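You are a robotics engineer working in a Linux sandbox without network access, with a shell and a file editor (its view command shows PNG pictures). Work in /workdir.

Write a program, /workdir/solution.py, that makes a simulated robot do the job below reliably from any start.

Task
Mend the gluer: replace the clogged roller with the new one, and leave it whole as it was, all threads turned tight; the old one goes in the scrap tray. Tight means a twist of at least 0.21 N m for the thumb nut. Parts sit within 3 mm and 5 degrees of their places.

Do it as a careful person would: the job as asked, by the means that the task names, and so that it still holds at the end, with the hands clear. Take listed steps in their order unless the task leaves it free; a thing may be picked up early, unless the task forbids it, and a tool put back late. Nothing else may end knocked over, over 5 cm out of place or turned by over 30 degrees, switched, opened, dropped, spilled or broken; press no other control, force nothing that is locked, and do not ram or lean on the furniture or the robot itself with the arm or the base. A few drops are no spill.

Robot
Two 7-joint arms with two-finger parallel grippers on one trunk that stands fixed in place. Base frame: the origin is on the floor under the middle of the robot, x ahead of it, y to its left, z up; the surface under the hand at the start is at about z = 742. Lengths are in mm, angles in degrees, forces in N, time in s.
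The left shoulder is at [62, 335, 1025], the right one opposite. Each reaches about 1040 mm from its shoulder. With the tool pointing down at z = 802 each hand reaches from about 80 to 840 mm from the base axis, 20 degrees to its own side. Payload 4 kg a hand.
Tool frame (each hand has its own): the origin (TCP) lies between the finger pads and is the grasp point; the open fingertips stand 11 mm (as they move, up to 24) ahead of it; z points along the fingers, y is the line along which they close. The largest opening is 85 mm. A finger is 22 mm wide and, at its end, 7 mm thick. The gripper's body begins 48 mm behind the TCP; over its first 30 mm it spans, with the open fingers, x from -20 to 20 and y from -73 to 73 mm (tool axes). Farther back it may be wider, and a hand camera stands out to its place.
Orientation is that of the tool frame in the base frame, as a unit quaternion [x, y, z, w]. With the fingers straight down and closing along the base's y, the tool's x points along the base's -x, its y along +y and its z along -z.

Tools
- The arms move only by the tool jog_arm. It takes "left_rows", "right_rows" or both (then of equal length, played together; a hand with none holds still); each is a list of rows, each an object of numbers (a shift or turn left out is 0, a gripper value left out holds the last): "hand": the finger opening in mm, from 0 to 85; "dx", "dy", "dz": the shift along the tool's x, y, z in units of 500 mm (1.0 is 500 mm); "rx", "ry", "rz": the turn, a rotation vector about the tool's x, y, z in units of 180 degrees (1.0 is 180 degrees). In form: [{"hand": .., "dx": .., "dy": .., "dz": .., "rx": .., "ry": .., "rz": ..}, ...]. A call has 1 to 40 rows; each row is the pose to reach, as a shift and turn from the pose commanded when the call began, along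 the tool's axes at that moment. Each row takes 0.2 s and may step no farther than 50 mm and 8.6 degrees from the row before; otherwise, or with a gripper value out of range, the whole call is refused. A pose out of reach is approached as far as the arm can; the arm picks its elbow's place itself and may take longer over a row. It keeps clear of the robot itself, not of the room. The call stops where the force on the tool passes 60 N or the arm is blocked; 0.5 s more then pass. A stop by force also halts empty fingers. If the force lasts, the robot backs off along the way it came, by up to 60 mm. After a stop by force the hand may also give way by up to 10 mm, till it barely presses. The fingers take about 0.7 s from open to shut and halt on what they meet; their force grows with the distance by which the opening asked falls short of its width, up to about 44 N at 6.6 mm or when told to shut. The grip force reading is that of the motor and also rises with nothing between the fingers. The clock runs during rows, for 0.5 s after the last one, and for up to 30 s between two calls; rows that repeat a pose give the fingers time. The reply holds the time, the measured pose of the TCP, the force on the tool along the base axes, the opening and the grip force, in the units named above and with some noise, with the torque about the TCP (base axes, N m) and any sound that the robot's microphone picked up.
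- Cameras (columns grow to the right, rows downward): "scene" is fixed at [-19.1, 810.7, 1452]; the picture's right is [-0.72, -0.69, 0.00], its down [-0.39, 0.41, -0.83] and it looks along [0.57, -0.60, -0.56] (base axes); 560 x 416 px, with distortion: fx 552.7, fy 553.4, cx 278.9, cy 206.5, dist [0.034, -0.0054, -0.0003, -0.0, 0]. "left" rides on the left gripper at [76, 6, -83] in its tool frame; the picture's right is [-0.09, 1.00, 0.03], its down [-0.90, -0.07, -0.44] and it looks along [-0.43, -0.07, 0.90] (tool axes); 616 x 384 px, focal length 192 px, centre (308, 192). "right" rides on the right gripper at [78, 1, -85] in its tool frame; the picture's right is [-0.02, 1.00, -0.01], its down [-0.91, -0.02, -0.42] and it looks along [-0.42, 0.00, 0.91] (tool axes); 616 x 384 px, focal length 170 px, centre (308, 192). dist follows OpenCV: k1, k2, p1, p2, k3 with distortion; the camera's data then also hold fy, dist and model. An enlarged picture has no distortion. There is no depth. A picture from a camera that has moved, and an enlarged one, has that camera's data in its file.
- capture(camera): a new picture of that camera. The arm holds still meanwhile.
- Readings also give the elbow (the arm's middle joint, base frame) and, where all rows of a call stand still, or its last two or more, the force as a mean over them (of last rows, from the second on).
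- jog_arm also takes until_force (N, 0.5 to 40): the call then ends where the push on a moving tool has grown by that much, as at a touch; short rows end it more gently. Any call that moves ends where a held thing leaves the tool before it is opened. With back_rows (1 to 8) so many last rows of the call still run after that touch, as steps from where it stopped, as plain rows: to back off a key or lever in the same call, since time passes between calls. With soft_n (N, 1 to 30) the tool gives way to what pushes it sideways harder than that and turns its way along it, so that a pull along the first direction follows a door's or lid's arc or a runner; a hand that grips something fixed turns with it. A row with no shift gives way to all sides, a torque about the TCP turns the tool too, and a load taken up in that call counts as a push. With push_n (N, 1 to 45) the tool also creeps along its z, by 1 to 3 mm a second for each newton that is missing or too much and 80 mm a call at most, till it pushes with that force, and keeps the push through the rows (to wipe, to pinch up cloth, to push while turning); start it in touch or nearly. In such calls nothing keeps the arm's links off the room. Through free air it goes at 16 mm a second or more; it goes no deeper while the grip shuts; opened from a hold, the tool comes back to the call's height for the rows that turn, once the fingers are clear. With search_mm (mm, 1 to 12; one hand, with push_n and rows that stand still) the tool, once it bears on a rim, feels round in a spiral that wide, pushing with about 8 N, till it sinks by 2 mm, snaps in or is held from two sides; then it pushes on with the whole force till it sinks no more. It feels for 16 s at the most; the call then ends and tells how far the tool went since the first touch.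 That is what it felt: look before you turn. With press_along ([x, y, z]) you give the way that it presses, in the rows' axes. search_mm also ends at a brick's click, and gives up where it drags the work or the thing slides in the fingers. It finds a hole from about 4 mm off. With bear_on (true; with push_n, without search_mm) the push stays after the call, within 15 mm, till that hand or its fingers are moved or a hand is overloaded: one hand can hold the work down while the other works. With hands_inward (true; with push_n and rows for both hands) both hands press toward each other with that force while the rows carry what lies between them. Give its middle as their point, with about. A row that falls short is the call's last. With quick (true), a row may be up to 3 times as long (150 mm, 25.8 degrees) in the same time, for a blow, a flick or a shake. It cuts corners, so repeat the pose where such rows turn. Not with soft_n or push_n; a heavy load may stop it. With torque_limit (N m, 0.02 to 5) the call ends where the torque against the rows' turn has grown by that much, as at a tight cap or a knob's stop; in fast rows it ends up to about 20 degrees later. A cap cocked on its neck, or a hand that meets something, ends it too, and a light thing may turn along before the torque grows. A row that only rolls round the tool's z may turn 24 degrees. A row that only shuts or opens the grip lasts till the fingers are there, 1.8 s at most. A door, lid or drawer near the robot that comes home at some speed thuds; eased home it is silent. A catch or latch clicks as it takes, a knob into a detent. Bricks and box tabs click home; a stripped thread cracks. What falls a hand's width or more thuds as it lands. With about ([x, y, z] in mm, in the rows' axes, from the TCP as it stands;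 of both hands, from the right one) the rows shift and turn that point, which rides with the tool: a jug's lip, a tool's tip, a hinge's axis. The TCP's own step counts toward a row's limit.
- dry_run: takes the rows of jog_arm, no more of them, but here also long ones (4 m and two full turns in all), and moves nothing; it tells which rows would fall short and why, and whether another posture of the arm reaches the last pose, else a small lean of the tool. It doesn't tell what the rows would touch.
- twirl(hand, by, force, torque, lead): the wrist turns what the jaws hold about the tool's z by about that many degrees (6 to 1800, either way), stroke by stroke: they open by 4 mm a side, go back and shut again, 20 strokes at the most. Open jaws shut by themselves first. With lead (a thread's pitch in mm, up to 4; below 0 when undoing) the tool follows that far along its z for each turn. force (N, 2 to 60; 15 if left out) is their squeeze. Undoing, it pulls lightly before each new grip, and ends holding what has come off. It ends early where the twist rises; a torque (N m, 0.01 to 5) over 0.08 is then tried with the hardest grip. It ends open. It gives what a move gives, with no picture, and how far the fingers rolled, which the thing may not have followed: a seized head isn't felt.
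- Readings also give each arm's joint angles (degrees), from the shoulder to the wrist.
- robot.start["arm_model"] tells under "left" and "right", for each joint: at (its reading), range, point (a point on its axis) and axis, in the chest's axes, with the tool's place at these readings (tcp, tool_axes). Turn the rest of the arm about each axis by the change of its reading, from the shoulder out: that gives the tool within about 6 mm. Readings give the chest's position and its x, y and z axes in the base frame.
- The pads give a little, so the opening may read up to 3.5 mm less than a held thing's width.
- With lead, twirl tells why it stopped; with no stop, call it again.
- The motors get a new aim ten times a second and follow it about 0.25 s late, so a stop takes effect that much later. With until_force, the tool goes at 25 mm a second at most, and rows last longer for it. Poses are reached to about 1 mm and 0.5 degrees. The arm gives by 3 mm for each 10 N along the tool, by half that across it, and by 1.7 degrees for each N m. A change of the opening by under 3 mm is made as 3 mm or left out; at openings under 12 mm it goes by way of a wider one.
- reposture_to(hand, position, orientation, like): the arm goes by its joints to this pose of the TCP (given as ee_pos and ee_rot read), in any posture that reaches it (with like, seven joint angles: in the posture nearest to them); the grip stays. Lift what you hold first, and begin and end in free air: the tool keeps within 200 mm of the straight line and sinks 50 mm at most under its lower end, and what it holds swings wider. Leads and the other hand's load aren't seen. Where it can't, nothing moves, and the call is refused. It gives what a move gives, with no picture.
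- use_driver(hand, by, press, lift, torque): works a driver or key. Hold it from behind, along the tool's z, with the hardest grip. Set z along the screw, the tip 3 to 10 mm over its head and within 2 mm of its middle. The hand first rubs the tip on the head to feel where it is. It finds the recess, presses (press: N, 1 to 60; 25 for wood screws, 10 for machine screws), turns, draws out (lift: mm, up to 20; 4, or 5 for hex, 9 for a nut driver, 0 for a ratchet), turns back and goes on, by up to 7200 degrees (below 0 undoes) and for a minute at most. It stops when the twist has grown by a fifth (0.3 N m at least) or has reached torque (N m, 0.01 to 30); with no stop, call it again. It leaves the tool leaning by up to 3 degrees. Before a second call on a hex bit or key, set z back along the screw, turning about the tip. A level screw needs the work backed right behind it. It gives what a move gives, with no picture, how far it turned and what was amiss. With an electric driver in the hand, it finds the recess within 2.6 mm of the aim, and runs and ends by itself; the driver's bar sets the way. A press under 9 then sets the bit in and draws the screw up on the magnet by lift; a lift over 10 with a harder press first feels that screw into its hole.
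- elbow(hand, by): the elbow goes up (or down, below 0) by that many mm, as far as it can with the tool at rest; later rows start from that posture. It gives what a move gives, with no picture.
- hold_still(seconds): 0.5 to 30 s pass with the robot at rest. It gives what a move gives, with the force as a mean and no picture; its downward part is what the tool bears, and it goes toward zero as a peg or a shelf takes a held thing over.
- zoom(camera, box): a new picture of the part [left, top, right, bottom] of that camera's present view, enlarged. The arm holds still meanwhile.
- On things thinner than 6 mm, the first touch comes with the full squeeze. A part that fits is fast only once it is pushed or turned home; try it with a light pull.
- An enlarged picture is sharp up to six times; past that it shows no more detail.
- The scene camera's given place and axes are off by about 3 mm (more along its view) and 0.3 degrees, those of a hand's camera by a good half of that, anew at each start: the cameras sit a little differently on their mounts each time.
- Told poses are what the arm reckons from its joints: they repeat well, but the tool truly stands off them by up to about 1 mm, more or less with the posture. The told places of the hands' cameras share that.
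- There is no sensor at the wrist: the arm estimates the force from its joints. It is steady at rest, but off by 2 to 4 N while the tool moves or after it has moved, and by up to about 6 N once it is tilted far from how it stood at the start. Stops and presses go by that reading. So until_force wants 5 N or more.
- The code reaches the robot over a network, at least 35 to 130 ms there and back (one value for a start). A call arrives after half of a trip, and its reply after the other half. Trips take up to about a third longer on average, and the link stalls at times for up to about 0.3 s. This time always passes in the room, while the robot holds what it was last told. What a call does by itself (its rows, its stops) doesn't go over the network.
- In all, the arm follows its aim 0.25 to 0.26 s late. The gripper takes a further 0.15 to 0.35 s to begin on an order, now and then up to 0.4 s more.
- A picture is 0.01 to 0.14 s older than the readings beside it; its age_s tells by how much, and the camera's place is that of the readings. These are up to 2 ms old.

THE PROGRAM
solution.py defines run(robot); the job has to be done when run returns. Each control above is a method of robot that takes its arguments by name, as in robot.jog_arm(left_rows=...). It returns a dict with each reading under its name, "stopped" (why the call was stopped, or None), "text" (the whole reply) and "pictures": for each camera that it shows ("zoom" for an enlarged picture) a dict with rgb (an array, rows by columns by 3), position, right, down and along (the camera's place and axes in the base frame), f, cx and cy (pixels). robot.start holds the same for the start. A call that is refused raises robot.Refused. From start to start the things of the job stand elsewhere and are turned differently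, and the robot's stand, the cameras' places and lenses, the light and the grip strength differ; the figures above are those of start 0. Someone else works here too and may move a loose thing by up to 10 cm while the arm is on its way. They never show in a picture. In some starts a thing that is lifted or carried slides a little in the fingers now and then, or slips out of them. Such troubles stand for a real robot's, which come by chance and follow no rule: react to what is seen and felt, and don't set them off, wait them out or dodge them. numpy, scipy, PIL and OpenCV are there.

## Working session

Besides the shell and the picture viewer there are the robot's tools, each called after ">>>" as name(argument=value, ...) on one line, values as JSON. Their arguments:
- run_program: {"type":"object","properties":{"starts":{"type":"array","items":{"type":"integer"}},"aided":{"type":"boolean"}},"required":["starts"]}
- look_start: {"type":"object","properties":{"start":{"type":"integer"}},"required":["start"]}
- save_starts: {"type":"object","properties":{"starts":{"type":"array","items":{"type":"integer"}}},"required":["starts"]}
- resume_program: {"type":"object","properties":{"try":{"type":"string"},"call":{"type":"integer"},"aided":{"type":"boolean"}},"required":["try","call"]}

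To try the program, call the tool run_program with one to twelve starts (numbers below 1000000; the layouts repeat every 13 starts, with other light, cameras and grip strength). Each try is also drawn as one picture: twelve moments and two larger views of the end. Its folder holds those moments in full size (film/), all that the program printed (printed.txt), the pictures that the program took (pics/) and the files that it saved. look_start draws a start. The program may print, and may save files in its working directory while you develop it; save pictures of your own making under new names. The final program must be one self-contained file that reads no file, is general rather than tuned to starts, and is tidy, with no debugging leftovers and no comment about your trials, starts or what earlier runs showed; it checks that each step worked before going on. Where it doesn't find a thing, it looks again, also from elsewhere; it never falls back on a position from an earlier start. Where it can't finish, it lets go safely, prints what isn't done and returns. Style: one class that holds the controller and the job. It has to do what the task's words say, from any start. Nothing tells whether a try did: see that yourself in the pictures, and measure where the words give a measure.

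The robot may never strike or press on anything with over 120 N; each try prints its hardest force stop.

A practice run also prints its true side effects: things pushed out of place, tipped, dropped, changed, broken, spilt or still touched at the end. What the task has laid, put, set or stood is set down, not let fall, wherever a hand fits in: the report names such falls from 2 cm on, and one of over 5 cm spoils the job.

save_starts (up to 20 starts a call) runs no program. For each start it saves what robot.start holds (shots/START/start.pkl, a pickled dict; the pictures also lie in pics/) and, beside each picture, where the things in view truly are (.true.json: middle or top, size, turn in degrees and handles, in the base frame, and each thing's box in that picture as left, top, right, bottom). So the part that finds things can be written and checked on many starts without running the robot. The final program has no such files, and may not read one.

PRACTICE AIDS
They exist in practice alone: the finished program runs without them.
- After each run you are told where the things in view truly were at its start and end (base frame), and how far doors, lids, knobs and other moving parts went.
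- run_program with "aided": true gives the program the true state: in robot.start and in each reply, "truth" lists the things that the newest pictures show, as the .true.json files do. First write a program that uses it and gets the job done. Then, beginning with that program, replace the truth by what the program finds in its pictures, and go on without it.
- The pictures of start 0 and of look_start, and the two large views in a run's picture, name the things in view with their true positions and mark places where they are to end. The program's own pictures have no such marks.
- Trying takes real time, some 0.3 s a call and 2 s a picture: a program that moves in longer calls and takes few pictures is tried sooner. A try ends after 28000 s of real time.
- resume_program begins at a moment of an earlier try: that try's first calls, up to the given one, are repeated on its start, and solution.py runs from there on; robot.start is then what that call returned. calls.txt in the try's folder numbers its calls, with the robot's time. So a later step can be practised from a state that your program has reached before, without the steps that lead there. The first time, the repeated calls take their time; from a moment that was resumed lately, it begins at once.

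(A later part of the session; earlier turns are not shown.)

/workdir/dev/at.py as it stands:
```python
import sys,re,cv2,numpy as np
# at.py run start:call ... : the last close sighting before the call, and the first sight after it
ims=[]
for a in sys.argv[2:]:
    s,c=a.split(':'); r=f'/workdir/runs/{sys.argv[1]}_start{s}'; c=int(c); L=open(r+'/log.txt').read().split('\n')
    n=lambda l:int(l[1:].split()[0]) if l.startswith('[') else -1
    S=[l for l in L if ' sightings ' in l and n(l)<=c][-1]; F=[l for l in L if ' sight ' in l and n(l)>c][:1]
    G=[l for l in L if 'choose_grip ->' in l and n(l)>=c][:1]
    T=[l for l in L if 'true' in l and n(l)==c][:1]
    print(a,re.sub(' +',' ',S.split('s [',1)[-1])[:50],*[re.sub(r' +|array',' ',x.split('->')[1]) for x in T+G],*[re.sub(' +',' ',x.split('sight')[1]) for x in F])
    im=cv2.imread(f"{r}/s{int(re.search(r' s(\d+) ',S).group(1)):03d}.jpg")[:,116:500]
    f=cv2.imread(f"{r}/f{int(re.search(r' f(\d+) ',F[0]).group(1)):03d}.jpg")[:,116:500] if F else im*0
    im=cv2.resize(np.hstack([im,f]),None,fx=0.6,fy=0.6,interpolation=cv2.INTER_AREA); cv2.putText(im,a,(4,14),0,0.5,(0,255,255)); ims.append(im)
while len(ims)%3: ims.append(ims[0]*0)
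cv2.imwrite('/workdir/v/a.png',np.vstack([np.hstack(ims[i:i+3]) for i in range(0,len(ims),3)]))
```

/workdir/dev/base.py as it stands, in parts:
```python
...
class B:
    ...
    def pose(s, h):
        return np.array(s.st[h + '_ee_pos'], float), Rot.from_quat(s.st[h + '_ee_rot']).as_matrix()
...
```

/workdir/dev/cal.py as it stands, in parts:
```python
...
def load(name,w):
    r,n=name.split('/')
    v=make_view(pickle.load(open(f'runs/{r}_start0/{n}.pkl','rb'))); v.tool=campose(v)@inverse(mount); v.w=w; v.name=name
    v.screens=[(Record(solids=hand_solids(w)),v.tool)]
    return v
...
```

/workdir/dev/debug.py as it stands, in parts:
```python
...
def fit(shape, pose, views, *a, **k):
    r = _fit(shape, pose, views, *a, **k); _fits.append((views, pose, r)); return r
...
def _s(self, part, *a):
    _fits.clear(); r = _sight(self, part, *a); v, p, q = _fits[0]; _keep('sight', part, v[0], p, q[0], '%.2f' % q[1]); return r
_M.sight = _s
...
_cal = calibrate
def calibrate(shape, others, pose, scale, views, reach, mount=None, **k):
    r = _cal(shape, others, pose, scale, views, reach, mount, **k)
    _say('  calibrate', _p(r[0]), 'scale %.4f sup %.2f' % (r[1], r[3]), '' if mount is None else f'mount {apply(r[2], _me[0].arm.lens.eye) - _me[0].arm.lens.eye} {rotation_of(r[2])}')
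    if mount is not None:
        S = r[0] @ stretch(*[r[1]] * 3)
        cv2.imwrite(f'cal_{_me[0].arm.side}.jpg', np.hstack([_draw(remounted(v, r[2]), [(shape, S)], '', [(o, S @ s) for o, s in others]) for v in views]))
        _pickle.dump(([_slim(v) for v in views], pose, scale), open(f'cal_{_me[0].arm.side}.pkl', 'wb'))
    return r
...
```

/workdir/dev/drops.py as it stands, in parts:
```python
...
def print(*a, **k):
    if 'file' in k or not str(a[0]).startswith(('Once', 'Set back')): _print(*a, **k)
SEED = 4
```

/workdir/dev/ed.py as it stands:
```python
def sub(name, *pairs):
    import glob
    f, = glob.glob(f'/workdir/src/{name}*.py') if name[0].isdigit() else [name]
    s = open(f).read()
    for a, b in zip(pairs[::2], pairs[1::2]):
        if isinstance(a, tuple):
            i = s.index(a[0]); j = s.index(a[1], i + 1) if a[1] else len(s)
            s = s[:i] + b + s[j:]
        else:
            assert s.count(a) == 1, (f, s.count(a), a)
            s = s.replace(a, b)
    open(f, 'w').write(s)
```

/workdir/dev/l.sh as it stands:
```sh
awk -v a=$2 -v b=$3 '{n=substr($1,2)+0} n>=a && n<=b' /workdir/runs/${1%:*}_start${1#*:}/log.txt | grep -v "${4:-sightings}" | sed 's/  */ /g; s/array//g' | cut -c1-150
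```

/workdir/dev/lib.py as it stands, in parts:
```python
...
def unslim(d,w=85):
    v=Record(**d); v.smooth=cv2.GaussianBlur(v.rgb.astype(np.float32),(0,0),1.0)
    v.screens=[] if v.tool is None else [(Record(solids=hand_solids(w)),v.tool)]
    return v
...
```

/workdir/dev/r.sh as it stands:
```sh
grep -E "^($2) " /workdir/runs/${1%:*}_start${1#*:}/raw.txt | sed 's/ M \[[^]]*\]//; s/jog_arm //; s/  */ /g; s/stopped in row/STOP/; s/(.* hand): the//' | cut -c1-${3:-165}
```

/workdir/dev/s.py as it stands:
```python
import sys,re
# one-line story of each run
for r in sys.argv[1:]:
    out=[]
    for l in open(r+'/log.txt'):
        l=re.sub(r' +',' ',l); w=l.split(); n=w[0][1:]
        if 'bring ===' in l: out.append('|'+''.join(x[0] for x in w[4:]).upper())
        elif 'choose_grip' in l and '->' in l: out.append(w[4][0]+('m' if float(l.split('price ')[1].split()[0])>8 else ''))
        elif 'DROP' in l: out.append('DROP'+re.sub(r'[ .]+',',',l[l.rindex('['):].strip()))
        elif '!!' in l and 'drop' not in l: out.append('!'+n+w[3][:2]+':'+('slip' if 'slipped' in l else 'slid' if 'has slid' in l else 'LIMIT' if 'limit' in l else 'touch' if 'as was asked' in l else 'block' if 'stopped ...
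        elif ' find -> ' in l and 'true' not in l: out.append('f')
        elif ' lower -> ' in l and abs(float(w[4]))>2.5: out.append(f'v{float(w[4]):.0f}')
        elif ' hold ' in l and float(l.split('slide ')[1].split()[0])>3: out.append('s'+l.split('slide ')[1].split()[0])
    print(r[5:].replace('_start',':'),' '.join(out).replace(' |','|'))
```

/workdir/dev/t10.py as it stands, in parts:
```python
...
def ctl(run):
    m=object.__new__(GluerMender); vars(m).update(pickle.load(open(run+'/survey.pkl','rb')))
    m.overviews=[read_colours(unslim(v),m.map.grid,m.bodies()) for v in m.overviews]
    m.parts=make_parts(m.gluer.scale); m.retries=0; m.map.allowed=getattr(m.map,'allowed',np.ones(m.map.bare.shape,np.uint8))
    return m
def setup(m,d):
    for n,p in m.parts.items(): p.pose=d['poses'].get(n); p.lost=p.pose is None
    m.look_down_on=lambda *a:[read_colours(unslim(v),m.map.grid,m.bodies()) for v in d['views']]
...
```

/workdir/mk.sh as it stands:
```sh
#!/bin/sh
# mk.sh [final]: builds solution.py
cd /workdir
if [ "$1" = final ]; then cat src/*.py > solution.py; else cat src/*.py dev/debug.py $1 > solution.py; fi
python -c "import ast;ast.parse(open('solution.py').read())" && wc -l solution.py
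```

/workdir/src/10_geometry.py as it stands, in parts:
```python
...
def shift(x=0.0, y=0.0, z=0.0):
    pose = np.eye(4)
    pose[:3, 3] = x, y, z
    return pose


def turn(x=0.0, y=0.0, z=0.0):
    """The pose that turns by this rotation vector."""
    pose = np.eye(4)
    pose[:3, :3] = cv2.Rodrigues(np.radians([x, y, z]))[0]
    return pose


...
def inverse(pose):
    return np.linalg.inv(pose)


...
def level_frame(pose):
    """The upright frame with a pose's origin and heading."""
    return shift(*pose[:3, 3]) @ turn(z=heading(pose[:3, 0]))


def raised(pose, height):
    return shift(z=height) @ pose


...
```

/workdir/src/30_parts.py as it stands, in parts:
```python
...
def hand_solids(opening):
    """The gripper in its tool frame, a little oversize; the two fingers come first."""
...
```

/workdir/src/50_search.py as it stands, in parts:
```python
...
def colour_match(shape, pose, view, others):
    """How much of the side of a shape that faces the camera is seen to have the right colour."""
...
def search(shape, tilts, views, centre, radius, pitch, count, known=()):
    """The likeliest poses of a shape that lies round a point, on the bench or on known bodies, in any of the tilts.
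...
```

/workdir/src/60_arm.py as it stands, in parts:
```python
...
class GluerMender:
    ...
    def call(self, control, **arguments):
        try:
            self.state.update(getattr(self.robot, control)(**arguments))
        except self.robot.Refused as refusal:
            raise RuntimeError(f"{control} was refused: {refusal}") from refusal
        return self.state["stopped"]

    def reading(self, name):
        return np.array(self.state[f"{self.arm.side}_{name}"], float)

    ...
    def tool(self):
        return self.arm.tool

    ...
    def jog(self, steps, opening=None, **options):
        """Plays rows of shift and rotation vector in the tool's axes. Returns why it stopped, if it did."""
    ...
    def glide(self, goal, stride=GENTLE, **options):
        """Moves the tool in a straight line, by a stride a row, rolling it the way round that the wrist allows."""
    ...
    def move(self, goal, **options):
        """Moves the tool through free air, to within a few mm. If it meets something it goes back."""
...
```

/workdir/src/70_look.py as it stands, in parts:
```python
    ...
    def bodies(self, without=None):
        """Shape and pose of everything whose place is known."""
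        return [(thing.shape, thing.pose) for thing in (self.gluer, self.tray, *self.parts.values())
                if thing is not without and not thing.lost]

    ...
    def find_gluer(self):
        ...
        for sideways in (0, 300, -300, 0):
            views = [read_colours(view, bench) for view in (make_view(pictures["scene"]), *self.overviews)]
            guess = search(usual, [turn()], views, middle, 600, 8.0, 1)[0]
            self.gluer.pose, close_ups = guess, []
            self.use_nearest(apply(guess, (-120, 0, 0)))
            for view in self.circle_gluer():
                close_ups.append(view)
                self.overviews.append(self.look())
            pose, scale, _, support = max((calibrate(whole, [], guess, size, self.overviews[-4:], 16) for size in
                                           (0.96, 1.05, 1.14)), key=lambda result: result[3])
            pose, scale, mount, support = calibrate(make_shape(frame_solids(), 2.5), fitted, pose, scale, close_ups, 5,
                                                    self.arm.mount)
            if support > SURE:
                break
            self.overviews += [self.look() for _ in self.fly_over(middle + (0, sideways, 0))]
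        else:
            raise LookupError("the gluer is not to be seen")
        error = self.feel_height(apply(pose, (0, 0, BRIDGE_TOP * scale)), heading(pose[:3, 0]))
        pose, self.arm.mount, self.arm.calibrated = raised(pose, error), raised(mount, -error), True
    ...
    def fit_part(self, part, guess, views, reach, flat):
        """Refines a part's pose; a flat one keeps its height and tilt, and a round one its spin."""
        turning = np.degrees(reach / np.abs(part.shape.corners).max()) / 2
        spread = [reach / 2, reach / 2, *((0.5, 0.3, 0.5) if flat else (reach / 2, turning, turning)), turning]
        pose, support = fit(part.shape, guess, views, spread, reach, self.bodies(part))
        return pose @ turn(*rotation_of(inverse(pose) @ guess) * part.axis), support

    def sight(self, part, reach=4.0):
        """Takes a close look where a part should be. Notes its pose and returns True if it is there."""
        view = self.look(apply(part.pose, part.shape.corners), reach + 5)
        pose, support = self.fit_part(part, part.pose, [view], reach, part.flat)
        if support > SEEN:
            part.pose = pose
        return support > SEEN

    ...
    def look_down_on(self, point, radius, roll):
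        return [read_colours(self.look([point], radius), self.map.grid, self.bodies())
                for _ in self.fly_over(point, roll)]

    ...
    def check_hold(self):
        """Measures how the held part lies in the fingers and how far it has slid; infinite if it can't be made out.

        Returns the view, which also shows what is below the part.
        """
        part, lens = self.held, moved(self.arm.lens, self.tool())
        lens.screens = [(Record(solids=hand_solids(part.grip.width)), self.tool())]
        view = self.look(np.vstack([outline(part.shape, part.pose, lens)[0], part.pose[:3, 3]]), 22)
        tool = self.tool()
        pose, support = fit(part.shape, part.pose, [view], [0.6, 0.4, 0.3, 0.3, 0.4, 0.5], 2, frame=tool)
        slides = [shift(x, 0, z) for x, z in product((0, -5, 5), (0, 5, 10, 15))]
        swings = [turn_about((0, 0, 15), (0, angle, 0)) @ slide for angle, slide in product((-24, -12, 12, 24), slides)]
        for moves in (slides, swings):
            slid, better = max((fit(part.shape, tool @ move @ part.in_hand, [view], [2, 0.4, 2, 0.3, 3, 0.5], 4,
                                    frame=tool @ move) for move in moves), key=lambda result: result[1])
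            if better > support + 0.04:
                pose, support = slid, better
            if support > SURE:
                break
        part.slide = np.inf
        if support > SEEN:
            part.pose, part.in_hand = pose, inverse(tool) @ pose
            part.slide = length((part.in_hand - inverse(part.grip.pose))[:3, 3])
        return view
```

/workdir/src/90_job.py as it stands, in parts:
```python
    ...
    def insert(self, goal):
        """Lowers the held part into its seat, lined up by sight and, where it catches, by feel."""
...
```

>>> resume_program(try="026_start63", call=178)

```text
start 63: the program ran to its end; ended at 363 s after 4 calls; force stops 0; side effects: gr nut is still touched; picture: runs/027_start63/film.png
truly, at the start (base frame, mm): new roller middle [403.0, 372.0, 767.0], turned -32.0 degrees; pressure roller middle [547.0, 393.0, 842.0], turned -52.0 degrees; spacer block middle [606.0, 319.0, 819.0], turned -52.0 degrees; spacer block middle [489.0, 467.0, 819.0], turned 128.0 degrees; bridge bar middle [548.0, 393.0, 870.0], turned -52.0 degrees; thumb nut middle [638.0, 359.0, 873.0], turned -23.0 degrees; thumb nut middle [458.0, 428.0, 873.0], turned -6.0 degrees; clogged roller middle [548.0, 393.0, 795.0], turned -52.0 degrees; scrap tray top [800.0, 254.0, 747.0], turned -52.0 degrees; roller cradle middle [357.0, 682.0, 750.0], turned -4.0 degrees
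truly, at the end (base frame, mm): new roller middle [403.0, 372.0, 767.0], turned -32.0 degrees; pressure roller middle [547.0, 393.0, 842.0], turned -52.0 degrees; spacer block middle [606.0, 319.0, 819.0], turned -52.0 degrees; spacer block middle [489.0, 467.0, 819.0], turned 128.0 degrees; bridge bar middle [548.0, 393.0, 870.0], turned -52.0 degrees; thumb nut middle [661.0, 241.0, 754.0], turned -127.0 degrees; thumb nut middle [242.0, 776.0, 919.0], turned -96.0 degrees; clogged roller middle [548.0, 393.0, 795.0], turned -52.0 degrees; scrap tray top [800.0, 254.0, 747.0], turned -52.0 degrees; roller cradle middle [357.0, 682.0, 750.0], turned -4.0 degrees; leaflet middle [611.0, 869.0, 886.0], turned -53.0 degrees
start 352.7 [258.8 773.9 931.7][173.4 -53.9   0.2] [-14.  90. 110.  68. -41. 102. -76.] [ 463.9  449.2 1021.9] None
420.73189800631945 314.4030057108233 309.5000161550884
elbow 357.1 [258.6 774.7 932. ][173.4 -53.8   0.2] [ -33.   55.   21.   67.   26.   93. -129.] [ 345.8  523.  1266.1] None
clock: 357.1
left_ee_pos: [258.6, 774.7, 932.0]
left_ee_rot: [0.051, 0.89, 0.025, -0.452]
left_force: [1.7, 1.1, -3.0]
left_moment: [0.12, 0.54, 0.27]
left_grip_width: 29.2
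left_grasp_force: 45.3
left_joint angles: [-33.1, 54.8, 21.4, 67.0, 25.7, 93.1, -128.8]
left_elbow: [345.8, 523.0, 1266.1]
left
still 357.8 [258.6 774.5 931.7][173.2 -53.9   0.3] [ -33.   55.   22.   67.   26.   93. -129.] [ 346.1  523.  1265. ] None
down 360.6 [259.1 774.6 801.5][173.2 -53.9   0.3] [ -34.   66.   19.   68.   24.   83. -136.] [ 376.9  550.9 1192. ] None
up 363.4 [258.7 774.4 931.6][173.2 -53.9   0.3] [ -33.   55.   21.   67.   26.   93. -129.] [ 344.8  524.2 1266.1] None
```

```bash
cd /workdir && cat > /tmp/e.py <<'E'
import sys; sys.path.insert(0,'dev')
from ed import sub
sub('60', '''        self.move(goal, **options, **({} if''', '''        self.lift_elbow(goal)
        self.move(goal, **options, **({} if''',
'''    def travel(self, goal''', '''    def lift_elbow(self, goal):
        """Raises the elbow if it would come down near the things on the bench as the tool sinks to a pose."""
        if self.reading("elbow")[2] - 0.6 * (self.tool() - goal)[2, 3] < self.gluer.pose[2, 3] + 360:
            with suppress(RuntimeError):
                self.call("elbow", hand=self.arm.side, by=200)
            self.jog([np.zeros(6)])

    def travel(self, goal''')
sub('90', '''            if not self.glide(raised(end, -doubt - 6), stride=1.2, until_force=6):
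''', '''            stopped = self.glide(raised(end, -doubt - 6), stride=1.2, until_force=6)
            if not stopped or "blocked" in stopped:
''')
E
python3 /tmp/e.py; ./mk.sh; sh dev/l.sh 026:53 440 492 | cut -c1-120;  sh dev/l.sh 026:55 395 440 | cut -c1-120; sh dev/l.sh 026:57 390 425 | cut -c1-120
```

```text
1795 solution.py
[449 824] f34 hold pressure roller 0.70/0.70 slide 0.4 d [ 0.3 0.2 0. -0. 0. -0.3]
[449 824] f35 seat gluer 0.64 d [-0.1 0.2 -0. -0. -0. 0.1]
[457 837] lower -> 0.10 miss [ 0.49 -0.9 ] F [ 2.3 0. -2.4] at [-0.1 0.2 91.3][ 0.1 -0. -0. ]
[461 841] f36 sight pressure roller 0.64 d [ 2.4 0.5 0.9 -0. 1.2 0. ]
[461 841] !! insert the pressure roller sits 2.6 mm off its place
[461 841] choose_grip -> left [602. 94. 847.6][-88.8 1.2 -0. ] w 42 price 0 roll -64 strain 3 clash 0
[465 845] f37 sight pressure roller 0.66 d [ 0.2 0.3 -0.2 -0. 0.3 -0. ]
[476 861] f38 hold pressure roller 0.52/0.69 slide 2.1 d [-1.9 0.1 1. -0. 1.8 0. ]
[476 861] f39 seat gluer 0.63 d [-0. 0.2 -0. -0. -0. 0.1]
[484 874] lower -> -0.15 miss [0.1 0.04] F [ 1.4 0.3 -1.1] at [-0. 0.2 91.3][ 0.1 -0. -0. ]
[488 877] f40 sight pressure roller 0.65 d [ 1.5 0.5 0.9 -0. 1.3 -0. ]
[488 877] bring === bridge
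[488 877] choose_grip -> left [ 477.5 -141.2 783.8][-88.9 0.2 0.2] w 15 price 0 roll -40 strain 1 clash 2
[396 691] f31 hold pressure roller 0.70/0.71 slide 0.6 d [-0.1 -0.4 0.4 0. 0.3 -0.1]
[396 691] f32 seat gluer 0.64 d [ 0.9 -0.2 -0.2 -0.1 -0. 0. ]
[404 703] lower -> 0.31 miss [ 0.23 -0.2 ] F [ 0.7 0.1 -0.5] at [ 0.8 -0.2 89.7][ 0. -0. -0.1]
[408 706] f33 sight pressure roller 0.67 d [ 2.2 -0.3 0.7 0. 1.3 0.1]
[408 706] !! insert the pressure roller sits 3.1 mm off its place
[408 706] choose_grip -> left [499.9 110.5 841.8][-95.8 1.3 -0.1] w 41 price 0 roll -68 strain 3 clash 0
[412 710] f34 sight pressure roller 0.68 d [ 0.2 -0.1 0.2 0. 0.1 0. ]
[423 726] f35 hold pressure roller 0.53/0.73 slide 2.3 d [-1.9 -0.4 1.1 0. 1.7 0.1]
[423 726] f36 seat gluer 0.63 d [ 0.6 -0.5 -0.2 -0.1 -0.1 0.1]
[431 738] lower -> 0.05 miss [0.54 0.76] F [ 1.6 0.1 -0.5] at [ 0.5 -0.4 89.8][ 0.1 -0.1 -0.1]
[435 741] f37 sight pressure roller 0.67 d [ 1.5 -0.2 1.2 0. 1.1 0. ]
[435 741] bring === bridge
[435 741] choose_grip -> left [ 345.2 -197.6 779.3][-96. -0. 0.1] w 15 price 0 roll -35 strain 1 clash 2
[440 751] f38 sight bridge 0.86 d [ 0.3 -0.2 0. 0. -0.1 -0. ]
[394 689] f34 sight bridge 0.85 d [ 0.4 0.9 -0.4 0.1 -0.2 -0.2]
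[400 699] !! take the left arm was stopped in row 8 (left hand): the force on the tool changed by as much as was asked; 
[400 699] choose_grip -> left [ 394.7 -142.7 785.6][-88.8 -0.2 0.1] w 16 price 0 roll -34 strain 1 clash 5
[403 700] f35 sight bridge 0.06 d [-0.2 -1.2 0. -0. -0. 0.2]
[403 700] find bridge
[415 721] find -> [ 387. -204. 745.2][-89. 0.3 0.1] flat True seated False
[415 721] choose_grip -> left [ 386.9 -204.2 784.8][-89. 0.3 0.1] w 16 price 0 roll -30 strain 1 clash 10
[419 732] f38 sight bridge 0.85 d [ 0.1 -0.3 0.5 0.1 -0.4 -0. ]
```

```bash
cd /workdir && python3 - <<'E'
import glob,re,collections,numpy as np
np.set_printoptions(precision=1,suppress=True,linewidth=200)
S=collections.defaultdict(list)
for f in sorted(glob.glob('runs/02[3-6]*/log.txt')):
    seat=False
    for l in open(f):
        if ' seat gluer' in l: seat=True
        if '!!' in l or 'choose' in l: seat=False
        m=re.search(r'sight (.*) (0\.\d+) d \[(.*)\]',l)
        if m and seat: S[m.group(1)].append(np.r_[np.array(m.group(3).split(),float),float(m.group(2))]); seat=False
for n,v in S.items():
    v=np.array(v); d=np.linalg.norm(v[:,:3],axis=1); print(n,len(v),'mean|.|',np.abs(v[:,:6]).mean(0),'top',np.sort(d)[-5:],'minsup %.2f'%v[:,6].min())
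E
python3 - <<'E'
import cv2,numpy as np
a=[cv2.imread(f) for f in('/workdir/runs/026_start53/f036.jpg','/workdir/runs/026_start55/f033.jpg')]
cv2.imwrite('/workdir/v/a.png',cv2.resize(np.hstack([x[:,130:490] for x in a]),None,fx=1.7,fy=1.7))
E
```

```text
new roller 44 mean|.| [0.3 0.4 0.2 0.  0.1 0.1] top [0.9 1.  1.  1.  1.1] minsup 0.62
left spacer 39 mean|.| [0.6 0.3 0.2 0.1 1.5 0.2] top [0.9 0.9 1.  1.  1.1] minsup 0.69
right spacer 39 mean|.| [0.5 0.3 0.1 0.1 1.6 0.1] top [0.8 0.9 0.9 0.9 0.9] minsup 0.67
pressure roller 39 mean|.| [0.7 0.3 0.3 0.  0.3 0.1] top [1.9 2.1 2.3 2.5 2.6] minsup 0.64
bridge 37 mean|.| [0.5 0.6 0.3 0.4 0.2 0.1] top [1.4 1.5 1.6 1.7 1.8] minsup 0.75
left nut 36 mean|.| [0.4 0.3 0.9 0.1 0.2 4.3] top [1.4 1.5 1.6 1.6 2. ] minsup 0.77
right nut 33 mean|.| [0.4 0.3 0.8 0.  0.2 3. ] top [1.2 1.3 1.3 1.4 1.7] minsup 0.73
```

View /workdir/v/a.png

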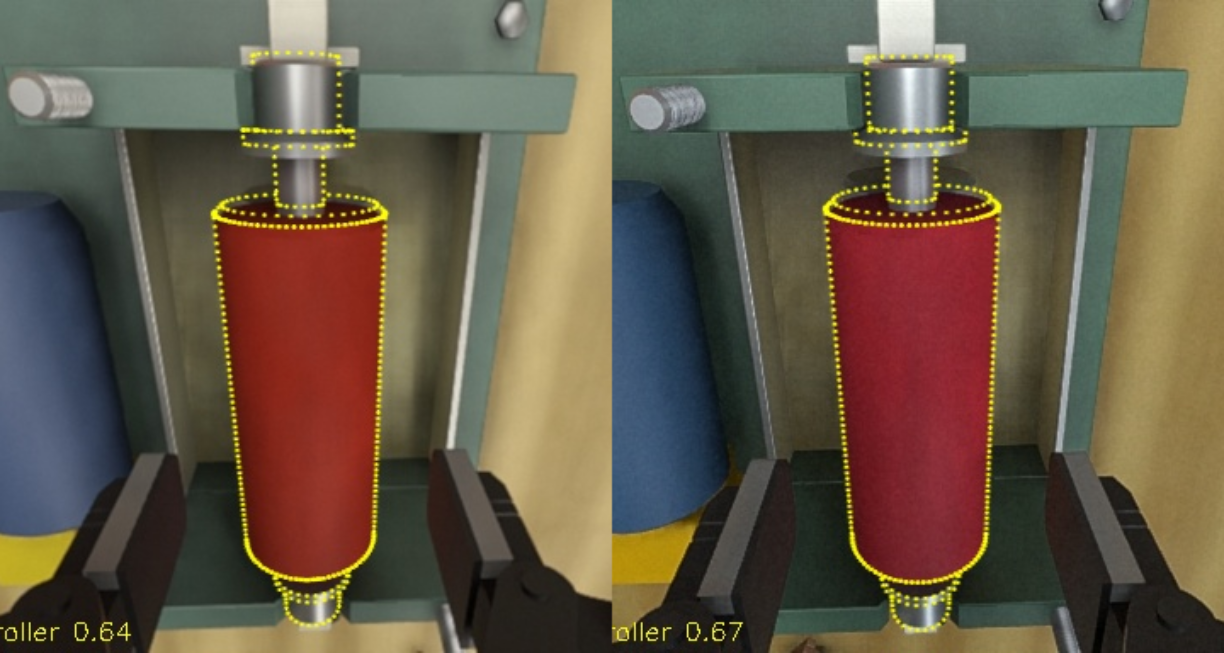

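```bash
cd /workdir && cat > dev/t16.py <<'E'
__name__='x'
exec(open('/workdir/dev/t10.py').read())
for run in sorted(glob.glob('runs/026*')+glob.glob('runs/023*')):
    m=None
    for l in open(run+'/log.txt'):
        k=re.search(r' f(\d+) sight pressure roller (0\.\d+) d \[(.*)\]',l)
        if k and abs(float(k.group(3).split()[0]))>1.1:
            m=m or ctl(run); d=pickle.load(open(f'{run}/f{int(k.group(1)):03d}.pkl','rb')); d['views']=[]; setup(m,d); p=m.parts[d['name']]
            v=unslim(d['view']); v.screens=[(Record(solids=hand_solids(d['w'])),v.tool)]
            print(run[5:],k.group(1),*['| %.2f %s'%(r[1],(inverse(level_frame(d['pose']))@r[0])[:3,3].round(1)) for r in (m.fit_part(p,d['pose'],[v],x,True) for x in (4,1.5))])
E
python3 dev/t16.py
```

```text
023_start49 39 | 0.64 [-1.6  0.1  1.1] | 0.72 [0.4 0.1 0.3]
026_start53 9 | 0.65 [ 1.6 -0.1  0.7] | 0.73 [-0.3 -0.  -0. ]
026_start53 36 | 0.64 [2.4 0.5 0.9] | 0.74 [0.4 0.5 0. ]
026_start53 40 | 0.65 [1.5 0.5 0.9] | 0.74 [-0.6  0.6  0.1]
026_start55 33 | 0.67 [ 2.2 -0.3  0.7] | 0.75 [ 0.2 -0.3 -0. ]
026_start55 37 | 0.67 [ 1.5 -0.2  1.2] | 0.75 [-0.9 -0.2  0.1]
026_start62 39 | 0.72 [1.3 0.2 0.3] | 0.67 [0.1 0.1 1. ]
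```

```bash
cd /workdir && cat > /tmp/e.py <<'E'
import sys; sys.path.insert(0,'dev')
from ed import sub
sub('70', '''        pose, support = self.fit_part(part, part.pose, [view], reach, part.flat)
''', '''        pose, support = best_supported(self.fit_part(part, part.pose, [view], span, part.flat) for span in (1.5, reach))
''',
'''            pose, scale, _, support = max((calibrate(whole, [], guess, size, self.overviews[-4:], 16) for size in
                                           (0.96, 1.05, 1.14)), key=lambda result: result[3])
''', '''            pose, scale, _, _ = best_supported(calibrate(whole, [], guess, size, self.overviews[-4:], 16)
                                               for size in (0.96, 1.05, 1.14))
''',
'''            slid, better = max((fit(part.shape, tool @ move @ part.in_hand, [view], [2, 0.4, 2, 0.3, 3, 0.5], 4,
                                    frame=tool @ move) for move in moves), key=lambda result: result[1])
''', '''            slid, better = best_supported(fit(part.shape, tool @ move @ part.in_hand, [view], [2, 0.4, 2, 0.3, 3, 0.5],
                                              4, frame=tool @ move) for move in moves)
''')
sub('40', '''def calibrate(shape''', '''def best_supported(fits):
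    return max(fits, key=lambda result: result[-1])


def calibrate(shape''')
E
python3 /tmp/e.py; sed -i 's/_fits.clear(); r = _sight(self, part, \*a); v, p, q = _fits\[0\];/_fits.clear(); r = _sight(self, part, *a); v, p, q = max(_fits, key=lambda f: f[2][1]);/' dev/debug.py; sed -i 's/^SEED = 4/SEED = 5/' dev/drops.py; ./mk.sh dev/drops.py; awk 'length>120{print FILENAME": "FNR}' src/*.py
```

```text
1831 solution.py
```

>>> run_program(starts=[63,24,33,35,36,1001,32], aided=true)

```text
start 63: the program ran to its end; ended at 1765 s after 945 calls; force stops 0; side effects: none; picture: runs/028_start63/film.png
truly, at the start (base frame, mm): new roller middle [403.0, 372.0, 767.0], turned -32.0 degrees; pressure roller middle [547.0, 393.0, 842.0], turned -52.0 degrees; spacer block middle [606.0, 319.0, 819.0], turned -52.0 degrees; spacer block middle [489.0, 467.0, 819.0], turned 128.0 degrees; bridge bar middle [548.0, 393.0, 870.0], turned -52.0 degrees; thumb nut middle [638.0, 359.0, 873.0], turned -23.0 degrees; thumb nut middle [458.0, 428.0, 873.0], turned -6.0 degrees; clogged roller middle [548.0, 393.0, 795.0], turned -52.0 degrees; scrap tray top [800.0, 254.0, 747.0], turned -52.0 degrees; roller cradle middle [357.0, 682.0, 750.0], turned -4.0 degrees
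truly, at the end (base frame, mm): new roller middle [548.0, 393.0, 795.0], turned -52.0 degrees; pressure roller middle [548.0, 393.0, 842.0], turned 128.0 degrees; spacer block middle [607.0, 318.0, 819.0], turned -52.0 degrees; spacer block middle [488.0, 468.0, 819.0], turned 128.0 degrees; bridge bar middle [547.0, 393.0, 870.0], turned -52.0 degrees; thumb nut middle [638.0, 359.0, 872.0], turned -125.0 degrees; thumb nut middle [458.0, 428.0, 872.0], turned 71.0 degrees; clogged roller middle [799.0, 254.0, 770.0], turned -52.0 degrees; scrap tray top [800.0, 254.0, 747.0], turned -52.0 degrees; roller cradle middle [357.0, 682.0, 750.0], turned -4.0 degrees; leaflet middle [611.0, 869.0, 886.0], turned -53.0 degrees
The gluer is mended.
calls 945 clock 1764.5 real 2105 cpu 292

start 24: the program ran to its end; ended at 2643 s after 1474 calls; force stops 0; side effects: none; picture: runs/028_start24/film.png
truly, at the start (base frame, mm): new roller middle [403.0, 372.0, 767.0], turned -32.0 degrees; pressure roller middle [547.0, 393.0, 842.0], turned -52.0 degrees; spacer block middle [606.0, 319.0, 819.0], turned -52.0 degrees; spacer block middle [489.0, 467.0, 819.0], turned 128.0 degrees; bridge bar middle [548.0, 393.0, 870.0], turned -52.0 degrees; thumb nut middle [638.0, 359.0, 873.0], turned -23.0 degrees; thumb nut middle [458.0, 428.0, 873.0], turned -6.0 degrees; clogged roller middle [548.0, 393.0, 795.0], turned -52.0 degrees; scrap tray top [800.0, 254.0, 747.0], turned -52.0 degrees; roller cradle middle [357.0, 682.0, 750.0], turned -4.0 degrees
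truly, at the end (base frame, mm): new roller middle [548.0, 394.0, 795.0], turned -52.0 degrees; pressure roller middle [548.0, 393.0, 842.0], turned -52.0 degrees; spacer block middle [607.0, 319.0, 819.0], turned -52.0 degrees; spacer block middle [489.0, 468.0, 819.0], turned 128.0 degrees; bridge bar middle [548.0, 394.0, 870.0], turned -51.0 degrees; thumb nut middle [638.0, 359.0, 872.0], turned -51.0 degrees; clogged roller middle [785.0, 242.0, 771.0], turned -52.0 degrees; scrap tray top [801.0, 253.0, 747.0], turned -52.0 degrees; roller cradle middle [357.0, 683.0, 750.0], turned -4.0 degrees; leaflet middle [624.0, 904.0, 886.0], turned -52.0 degrees
The gluer is mended.
calls 1474 clock 2643.3 real 3248 cpu 816

start 33: the program ran to its end; ended at 1911 s after 964 calls; force stops 0; side effects: none; picture: runs/028_start33/film.png
truly, at the start (base frame, mm): new roller middle [558.0, 711.0, 771.0], turned -131.0 degrees; pressure roller middle [509.0, 410.0, 844.0], turned -97.0 degrees; spacer block middle [497.0, 311.0, 820.0], turned -97.0 degrees; spacer block middle [521.0, 509.0, 820.0], turned 83.0 degrees; bridge bar middle [510.0, 410.0, 873.0], turned -97.0 degrees; thumb nut middle [551.0, 317.0, 877.0], turned -159.0 degrees; thumb nut middle [469.0, 504.0, 876.0], turned -97.0 degrees; clogged roller middle [509.0, 410.0, 795.0], turned -97.0 degrees; scrap tray top [583.0, 90.0, 745.0], turned -113.0 degrees; scrap tray middle [583.0, 90.0, 759.0], turned -113.0 degrees
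truly, at the end (base frame, mm): new roller middle [510.0, 410.0, 795.0], turned 83.0 degrees; pressure roller middle [509.0, 411.0, 845.0], turned 83.0 degrees; spacer block middle [498.0, 311.0, 820.0], turned -97.0 degrees; spacer block middle [522.0, 510.0, 820.0], turned 83.0 degrees; bridge bar middle [510.0, 410.0, 873.0], turned -97.0 degrees; thumb nut middle [551.0, 317.0, 876.0], turned 174.0 degrees; thumb nut middle [469.0, 504.0, 876.0], turned 153.0 degrees; clogged roller middle [565.0, 98.0, 769.0], turned 67.0 degrees; left pegged last middle [447.0, -544.0, 781.0], turned -10.0 degrees; right pegged last middle [458.0, -450.0, 781.0], turned -4.0 degrees; leaflet middle [715.0, -602.0, 878.0], turned -97.0 degrees; roller cradle middle [584.0, 738.0, 747.0], turned -131.0 degrees; left punched insole middle [244.0, -676.0, 756.0], turned -99.0 degrees; insole rest middle [239.0, -675.0, 747.0], turned -7.0 degrees; right punched insole middle [265.0, -467.0, 756.0], turned -95.0 degrees; insole rest middle [270.0, -467.0, 747.0], turned -7.0 degrees
The gluer is mended.
calls 964 clock 1910.6 real 2288 cpu 337

start 35: the program ran to its end; ended at 2430 s after 1262 calls; force stops 0; side effects: none; picture: runs/028_start35/film.png
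truly, at the start (base frame, mm): new roller middle [675.0, 596.0, 755.0], turned 24.0 degrees; pressure roller middle [596.0, 359.0, 834.0], turned -84.0 degrees; spacer block middle [606.0, 261.0, 809.0], turned -84.0 degrees; spacer block middle [585.0, 456.0, 809.0], turned 96.0 degrees; bridge bar middle [596.0, 359.0, 862.0], turned -84.0 degrees; thumb nut middle [656.0, 278.0, 865.0], turned 119.0 degrees; thumb nut middle [536.0, 439.0, 866.0], turned 0.0 degrees; clogged roller middle [596.0, 359.0, 785.0], turned -84.0 degrees; scrap tray top [725.0, 98.0, 735.0], turned -74.0 degrees
truly, at the end (base frame, mm): new roller middle [597.0, 359.0, 785.0], turned -84.0 degrees; pressure roller middle [596.0, 358.0, 834.0], turned -84.0 degrees; spacer block middle [607.0, 260.0, 809.0], turned -84.0 degrees; spacer block middle [586.0, 457.0, 809.0], turned 96.0 degrees; bridge bar middle [597.0, 359.0, 862.0], turned -84.0 degrees; thumb nut middle [656.0, 278.0, 865.0], turned 127.0 degrees; thumb nut middle [536.0, 439.0, 865.0], turned 48.0 degrees; clogged roller middle [726.0, 98.0, 759.0], turned -74.0 degrees; scrap tray top [725.0, 98.0, 735.0], turned -74.0 degrees; right punched insole middle [554.0, -551.0, 747.0], turned -82.0 degrees; insole rest middle [560.0, -550.0, 738.0], turned 6.0 degrees; roller cradle middle [558.0, 627.0, 738.0], turned -56.0 degrees; left punched insole middle [582.0, -759.0, 747.0], turned -86.0 degrees; insole rest middle [577.0, -760.0, 738.0], turned 6.0 degrees; left pegged last middle [750.0, -585.0, 771.0], turned 3.0 degrees; right pegged last middle [740.0, -491.0, 771.0], turned 9.0 degrees
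The gluer is mended.
calls 1262 clock 2429.7 real 2737 cpu 510

start 36: the program ran to its end; ended at 1334 s after 729 calls; force stops 0; side effects: none; picture: runs/028_start36/film.png
truly, at the start (base frame, mm): new roller middle [479.0, 192.0, 759.0], turned 179.0 degrees; pressure roller middle [491.0, 38.0, 828.0], turned -92.0 degrees; spacer block middle [487.0, -48.0, 807.0], turned -92.0 degrees; spacer block middle [495.0, 124.0, 807.0], turned 87.0 degrees; bridge bar middle [492.0, 38.0, 854.0], turned -92.0 degrees; thumb nut middle [533.0, -40.0, 857.0], turned 169.0 degrees; thumb nut middle [450.0, 115.0, 856.0], turned -9.0 degrees; clogged roller middle [491.0, 38.0, 786.0], turned -92.0 degrees; scrap tray top [566.0, -232.0, 742.0], turned -84.0 degrees; scrap tray middle [566.0, -232.0, 757.0], turned -84.0 degrees; roller cradle middle [552.0, 333.0, 744.0], turned -79.0 degrees
truly, at the end (base frame, mm): new roller middle [491.0, 38.0, 786.0], turned -92.0 degrees; pressure roller middle [492.0, 38.0, 828.0], turned -93.0 degrees; spacer block middle [488.0, -49.0, 807.0], turned -93.0 degrees; spacer block middle [495.0, 124.0, 807.0], turned 88.0 degrees; bridge bar middle [492.0, 37.0, 853.0], turned -93.0 degrees; thumb nut middle [533.0, -40.0, 855.0], turned -72.0 degrees; thumb nut middle [450.0, 115.0, 855.0], turned -68.0 degrees; clogged roller middle [567.0, -232.0, 763.0], turned -84.0 degrees; scrap tray top [566.0, -232.0, 742.0], turned -84.0 degrees; right pegged last middle [502.0, -824.0, 778.0], turned 1.0 degrees; right punched insole middle [310.0, -856.0, 754.0], turned -90.0 degrees; insole rest middle [315.0, -856.0, 745.0], turned -2.0 degrees
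The gluer is mended.
calls 729 clock 1334.2 real 1627 cpu 170

start 1001: the program ran to its end; ended at 2742 s after 1439 calls; force stops 0; side effects: gr press on the floor; picture: runs/028_start1001/film.png
truly, at the start (base frame, mm): new roller middle [411.0, 304.0, 763.0], turned -180.0 degrees; pressure roller middle [450.0, 155.0, 833.0], turned -90.0 degrees; spacer block middle [451.0, 68.0, 811.0], turned -90.0 degrees; spacer block middle [450.0, 242.0, 811.0], turned 90.0 degrees; bridge bar middle [451.0, 155.0, 858.0], turned -90.0 degrees; thumb nut middle [496.0, 78.0, 860.0], turned -90.0 degrees; thumb nut middle [405.0, 231.0, 861.0], turned -1.0 degrees; clogged roller middle [451.0, 155.0, 789.0], turned -90.0 degrees; scrap tray top [522.0, -133.0, 746.0], turned -101.0 degrees; scrap tray middle [522.0, -133.0, 761.0], turned -101.0 degrees; roller cradle middle [498.0, 482.0, 748.0], turned -101.0 degrees; leaflet middle [739.0, 380.0, 866.0], turned -91.0 degrees
truly, at the end (base frame, mm): 
Not finished. Still to be put in place: the new roller, the left spacer, the right spacer, the pressure roller, the bridge, the left nut, the right nut.
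calls 1439 clock 2741.8 real 3338 cpu 876

start 32: the program ran to its end; ended at 2508 s after 1280 calls; force stops 0; side effects: gr new on the floor; picture: runs/028_start32/film.png
truly, at the start (base frame, mm): new roller middle [749.0, 264.0, 777.0], turned -119.0 degrees; pressure roller middle [651.0, -22.0, 843.0], turned -86.0 degrees; spacer block middle [657.0, -112.0, 821.0], turned -86.0 degrees; spacer block middle [645.0, 68.0, 821.0], turned 94.0 degrees; bridge bar middle [651.0, -22.0, 870.0], turned -86.0 degrees; thumb nut middle [704.0, -98.0, 872.0], turned -86.0 degrees; thumb nut middle [599.0, 54.0, 872.0], turned 143.0 degrees; clogged roller middle [651.0, -22.0, 798.0], turned -86.0 degrees; scrap tray top [763.0, -290.0, 753.0], turned -84.0 degrees; roller cradle middle [687.0, 235.0, 755.0], turned -117.0 degrees
truly, at the end (base frame, mm): new roller middle [424.0, -383.0, 31.0], turned -23.0 degrees; pressure roller middle [496.0, -33.0, 771.0], turned -86.0 degrees; spacer block middle [650.0, -292.0, 762.0], turned -176.0 degrees; spacer block middle [509.0, 117.0, 762.0], turned 139.0 degrees; bridge bar middle [498.0, 383.0, 765.0], turned -86.0 degrees; thumb nut middle [639.0, -207.0, 759.0], turned -115.0 degrees; thumb nut middle [583.0, 149.0, 759.0], turned 168.0 degrees; clogged roller middle [761.0, -289.0, 775.0], turned 96.0 degrees; scrap tray top [763.0, -290.0, 753.0], turned -84.0 degrees; scrap tray middle [763.0, -290.0, 766.0], turned -84.0 degrees
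gone pressure roller
calls 1280 clock 2507.4 real 3034 cpu 733
```

```bash
cd /workdir; ./mk.sh final; python3 dev/s.py runs/028_start* | cut -c1-520; grep -c " elbow " runs/028*/raw.txt | tr '\n' ' '
```

```text
1677 solution.py
028:1001 f|RN l DROP[116,14,159,] f lm f|LN l|B l|PR l DROP[312,-87,161,] f l|RS l|LS l DROP[-450,-2,86,] f l|CR l|NR l DROP[-16,-8,160,] f l|LS l|RS l|PR l DROP[,380,-105,160,] f l|B l|LN l DROP[-237,-2,65,] f lm !631ta:touch lm !641ta:touch f lm !663ta:touch lm !672ta:touch lm !683ta:touch f lm f lm f rm !751ta:falls_short rm !754ta:falls_short f rm !771ta:falls_short !771br:its_place|B r|PR r DROP[,1,-74,161,]|RS l DROP[,119,-131,104,]|LS l|NR l|RS
028:24 f|RN l DROP[121,30,171,] f l|LN l DROP[-131,-24,172,] f lm f lm f lm !342ta:was_seen f lm !381ta:falls_short f lm f lm !467ta:touch lm|B l|PR l|RS l|LS l DROP[-92,3,162,] f lm !831ta:touch lm f|CR l DROP[265,111,116,] f l s5.2 f|LN|NR l|LS lm DROP[-196,-28,167,] f l|RS l DROP[170,-64,60,] f lm f l|PR l|B l|RN l
028:32 f|RN r|LN r DROP[-170,-109,89,] f rm f lm f|B l DROP[-213,-65,143,] f l|PR l !320pa:slip f l|RS r DROP[,81,-1,146,] f r|LS l DROP[-79,0,128,] f l|CR r DROP[,72,22,166,] f r|NR l s7.3 !573in:slid s7.7 l DROP[,116,-109,165,] f rm sinf sinf sinf sinf sinf sinf !659pa:new_roller f lm f l|LS l DROP[-121,-67,154,] f l|RS r DROP[308,-31,46,] f r|PR r|RS r|LS l|NR l|PR
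028:33 f|RN l|LN l|B l|PR l DROP[-225,-144,116,] f l|RS l DROP[259,11,114,] f lm f|LS l DROP[-121,-53,173,] f lm !362ta:slip f lm !387ta:slip f lm f|CR l DROP[310,111,113,] f l f|NR l|LS lm DROP[-393,-86,336,] f lm !571pa:slip f lm f f l|RS l DROP[318,14,170,] f l|PR l !724in:slip f l|B l s5.5|LN l|RN l
028:35 !64fi:falls_short !71fi:falls_short f|RN l|LN l DROP[-161,10,151,] f lm !322ta:touch lm !332ta:touch f lm !352ta:touch lm sinf v3 f lm f|B l DROP[-373,-61,157,] f l|PR l|RS l DROP[133,-7,171,] f lm f|LS l|CR l|NR l f l|LS l|RS l|PR l !801ta:touch l !809ta:touch l !817ta:touch f lm s5.7 f l DROP[,27,-25,179,] f l|B l|LN l|RN l f l DROP[249,-89,53,] f lm f rm f f l
028:36 f|RN r|LN r|B r|PR r|RS r DROP[211,-22,114,] f rm f|LS r DROP[-71,-5,153,] f l|CR r DROP[,-0,-0,133,] f r|NR r f r|LS l|RS r|PR r|B l|LN r|RN r DROP[,-0,-131,61,] f r
028:63 f|RN l|LN l DROP[-177,0,79,] f lm !175pa:slip f lm f f lm s3.6 f|B l DROP[172,-84,151,] f l s8.4 v5 s7.9 s8.9|PR l|RS l DROP[165,-47,108,] f l|LS l DROP[-175,25,127,] f lm f|CR l|NR l|LS lm DROP[-176,-0,84,] f lm f l|RS l DROP[,359,-155,34,] f l|PR l DROP[,19,-35,172,] f l|B l|LN l DROP[-485,-10,130,] f lm f l|RN l
runs/028_start1001/raw.txt:0 runs/028_start24/raw.txt:0 runs/028_start32/raw.txt:0 runs/028_start33/raw.txt:0 runs/028_start35/raw.txt:1 runs/028_start36/raw.txt:0 runs/028_start63/raw.txt:1 
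```

```bash
cd /workdir && sh dev/r.sh 028:35 "5[89]|6[0-24]|71" 140; sh dev/l.sh 028:35 44 90 "find_tray\|true" | cut -c1-100 | head -9; sh dev/l.sh 028:35 790 835 "sightings\|true\|find p" | cut -c1-105; python3 dev/at.py 028 35:820 35:305 1001:612 24:445 > /dev/null
```

```text
58 116.5 l glide<move<_move 20 [-345.6 353. 1055.1][1.9 0.2 0. ] F [0.4 1.3 0.9] w 85.2 0.1 j [-176 14 2 89 0 77 176] 
59 117.3 l glide<move<_move 20 [-346.3 354.2 1055. ][ 1.4 0. -0.5] F [0.6 0.3 0.6] w 85.2 0.1 j [-175 14 2 89 0 77 175] 
60 118.0 l glide<move<_move 3 [-345.6 356.1 1054.9][ 0.9 0. -0.5] F [0.7 1. 1.6] w 85.2 0.0 j [-175 14 2 89 0 77 176] 
61 118.8 l glide<move<_move 20 [-345.4 357. 1054.9][ 0.1 0.2 -0.9] F [1.2 2. 3. ] w 85.2 0.1 j [-174 14 2 89 0 77 176] 
62 119.5 l glide<move<_move 11 [-345.6 358.5 1055. ][-0.5 -0. -1.3] F [1.3 2.3 2.8] w 85.2 0.1 j [-174 14 1 89 1 77 176] 
64 121.0 l glide<move<_move 11 [-345.3 361.2 1055.1][-2. 0.2 -2. ] F [1.2 1.5 3. ] w 85.2 0.1 j [-173 14 1 89 2 77 176] 
71 129.3 l glide<move<_move 13 [ 19.4 392.7 1082.1][-0.3 0.2 -1.4] F [-0.5 -0.5 1.2] w 85.2 0.0 j [-143 -34 -6 120 -2 94 138] 
[48 88] s2 sightings new roller r180 7.9s [ -36 -582 68]F 0.22/0.15 [ -30 -576 40]F 0.23/0.15 [ -34 
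[54 103] s3 sightings new roller r180 8.0s [-107 -907 68]F 0.44/0.33 [-125 -909 87]F 0.45/0.31 [ -99
[64 121] !! find the left arm falls short
[85 163] find new roller
[795 1543] f79 sight pressure roller 0.77 d [ 0.3 0.4 -0.1 0. -0.2 -0.1]
[801 1554] !! take the left arm was stopped in row 9 (left hand): the force on the tool changed by as muc
[801 1554] choose_grip -> left [493.7 100.2 761.4][-83.7 -0.2 0.4] w 47 price 0 roll -55 strain 2 clash 1
[805 1557] f80 sight pressure roller 0.77 d [ 0. -0.1 0.3 0. 0. -0. ]
[809 1563] !! take the left arm was stopped in row 8 (left hand): the force on the tool changed by as muc
[809 1563] choose_grip -> left [493.7 100.2 761.7][-83.7 -0.2 0.4] w 47 price 0 roll -55 strain 2 clash 1
[813 1569] f81 sight pressure roller 0.77 d [ 0.2 -0.1 0. 0. -0. -0. ]
[817 1576] !! take the left arm was stopped in row 8 (left hand): the force on the tool changed by as muc
[828 1596] find -> [494.1 99.7 754.4][96.3 0.2 -0. ] flat True seated False
[828 1596] choose_grip -> left [496.5 77.2 767.3][-83.7 18. -0. ] w 47 price 56 roll -45 strain 19 clash 
[832 1607] f84 sight pressure roller 0.78 d [ 0.4 0. -0.3 0. 0.1 -0. ]
```

View /workdir/v/a.png

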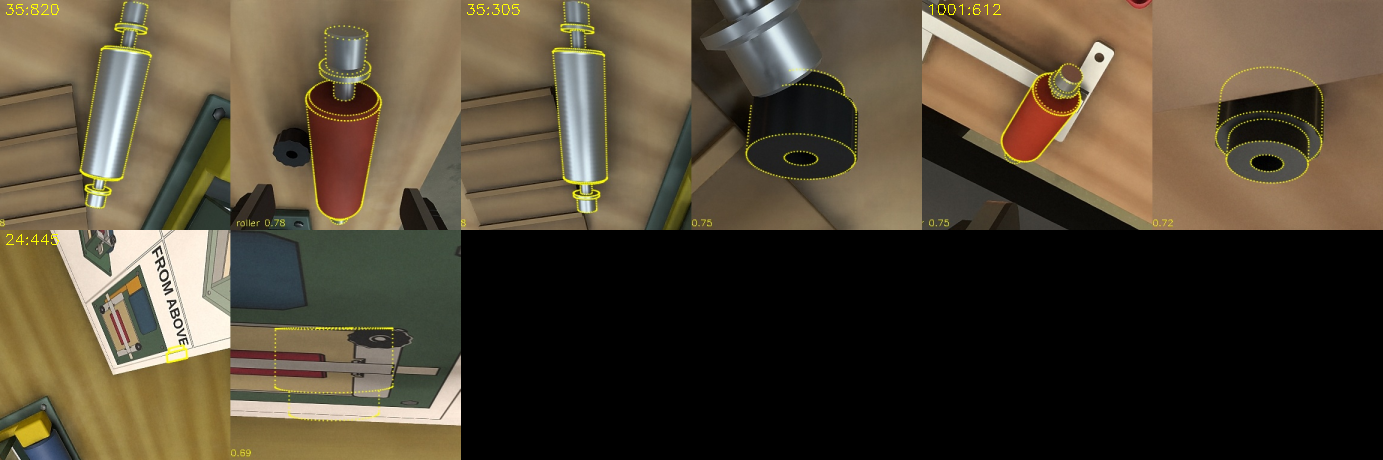

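```bash
cd /workdir && ./mk.sh >/dev/null && cat > dev/t17.py <<'E'
__name__='x'
exec(open('/workdir/dev/t10.py').read())
for run in sys.argv[1:]:
    try: m=ctl(run)
    except Exception as e: continue
    L=open(run+'/log.txt').read().split('\n')
    for i,l in enumerate(L):
        if 'find ->' in l and 'flat' in l and ' r25 ' in L[i-1] and 'roller' in L[i-1]:
            n=int(re.search(r' s(\d+) ',L[i-1]).group(1)); d=pickle.load(open(f'{run}/s{n:03d}.pkl','rb')); setup(m,d)
            pos,e=[np.array(x.split(),float) for x in re.search(r'-> \[([^\]]*)\]\[([^\]]*)\]',l).groups()]
            P=shift(*pos)@turn(*Rotation.from_euler('ZYX',e,degrees=True).as_rotvec(degrees=True)); V=m.look_down_on()
            print(d['name'].split()[0],*['%.2f'%np.mean([colour_match(m.parts[k].shape,P,v,m.bodies()) for v in V]) for k in('new roller','pressure roller')],run[5:],n)
E
ls -d runs/02[1-8]_* | xargs -P 2 -n 20 python3 dev/t17.py > /tmp/col.txt 2>/dev/null; for k in new clogged pressure; do echo $k $(grep -c ^$k /tmp/col.txt); grep ^$k /tmp/col.txt | sort -k2,2n | awk '{a[NR]=$2"/"$3} END{for(i=1;i<=NR;i++) if(i<=8||i>NR-6) printf "%s ",a[i]; print ""}'; done; grep ^new /tmp/col.txt | sort -k3,3n | tail -3; grep ^pres /tmp/col.txt | sort -k3,3n | head -2
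```

```text
new 82
0.07/0.62 0.09/0.83 0.09/0.88 0.37/0.08 0.43/0.07 0.43/0.10 0.44/0.07 0.45/0.07 0.70/0.06 0.70/0.09 0.70/0.09 0.72/0.09 0.72/0.10 0.77/0.11 
clogged 17
0.05/0.06 0.05/0.06 0.06/0.05 0.07/0.08 0.07/0.12 0.07/0.17 0.08/0.06 0.08/0.15 0.10/0.16 0.16/0.06 0.16/0.18 0.17/0.17 0.62/0.07 0.62/0.08 
pressure 31
0.02/0.59 0.05/0.75 0.05/0.85 0.06/0.76 0.06/0.82 0.06/0.86 0.06/0.86 0.06/0.86 0.08/0.88 0.08/0.89 0.08/0.90 0.09/0.88 0.10/0.84 0.10/0.88 
new 0.07 0.62 028_start32 64
new 0.09 0.83 028_start32 55
new 0.09 0.88 028_start32 68
pressure 0.02 0.59 021_start31 28
pressure 0.05 0.75 022_start16 204
```

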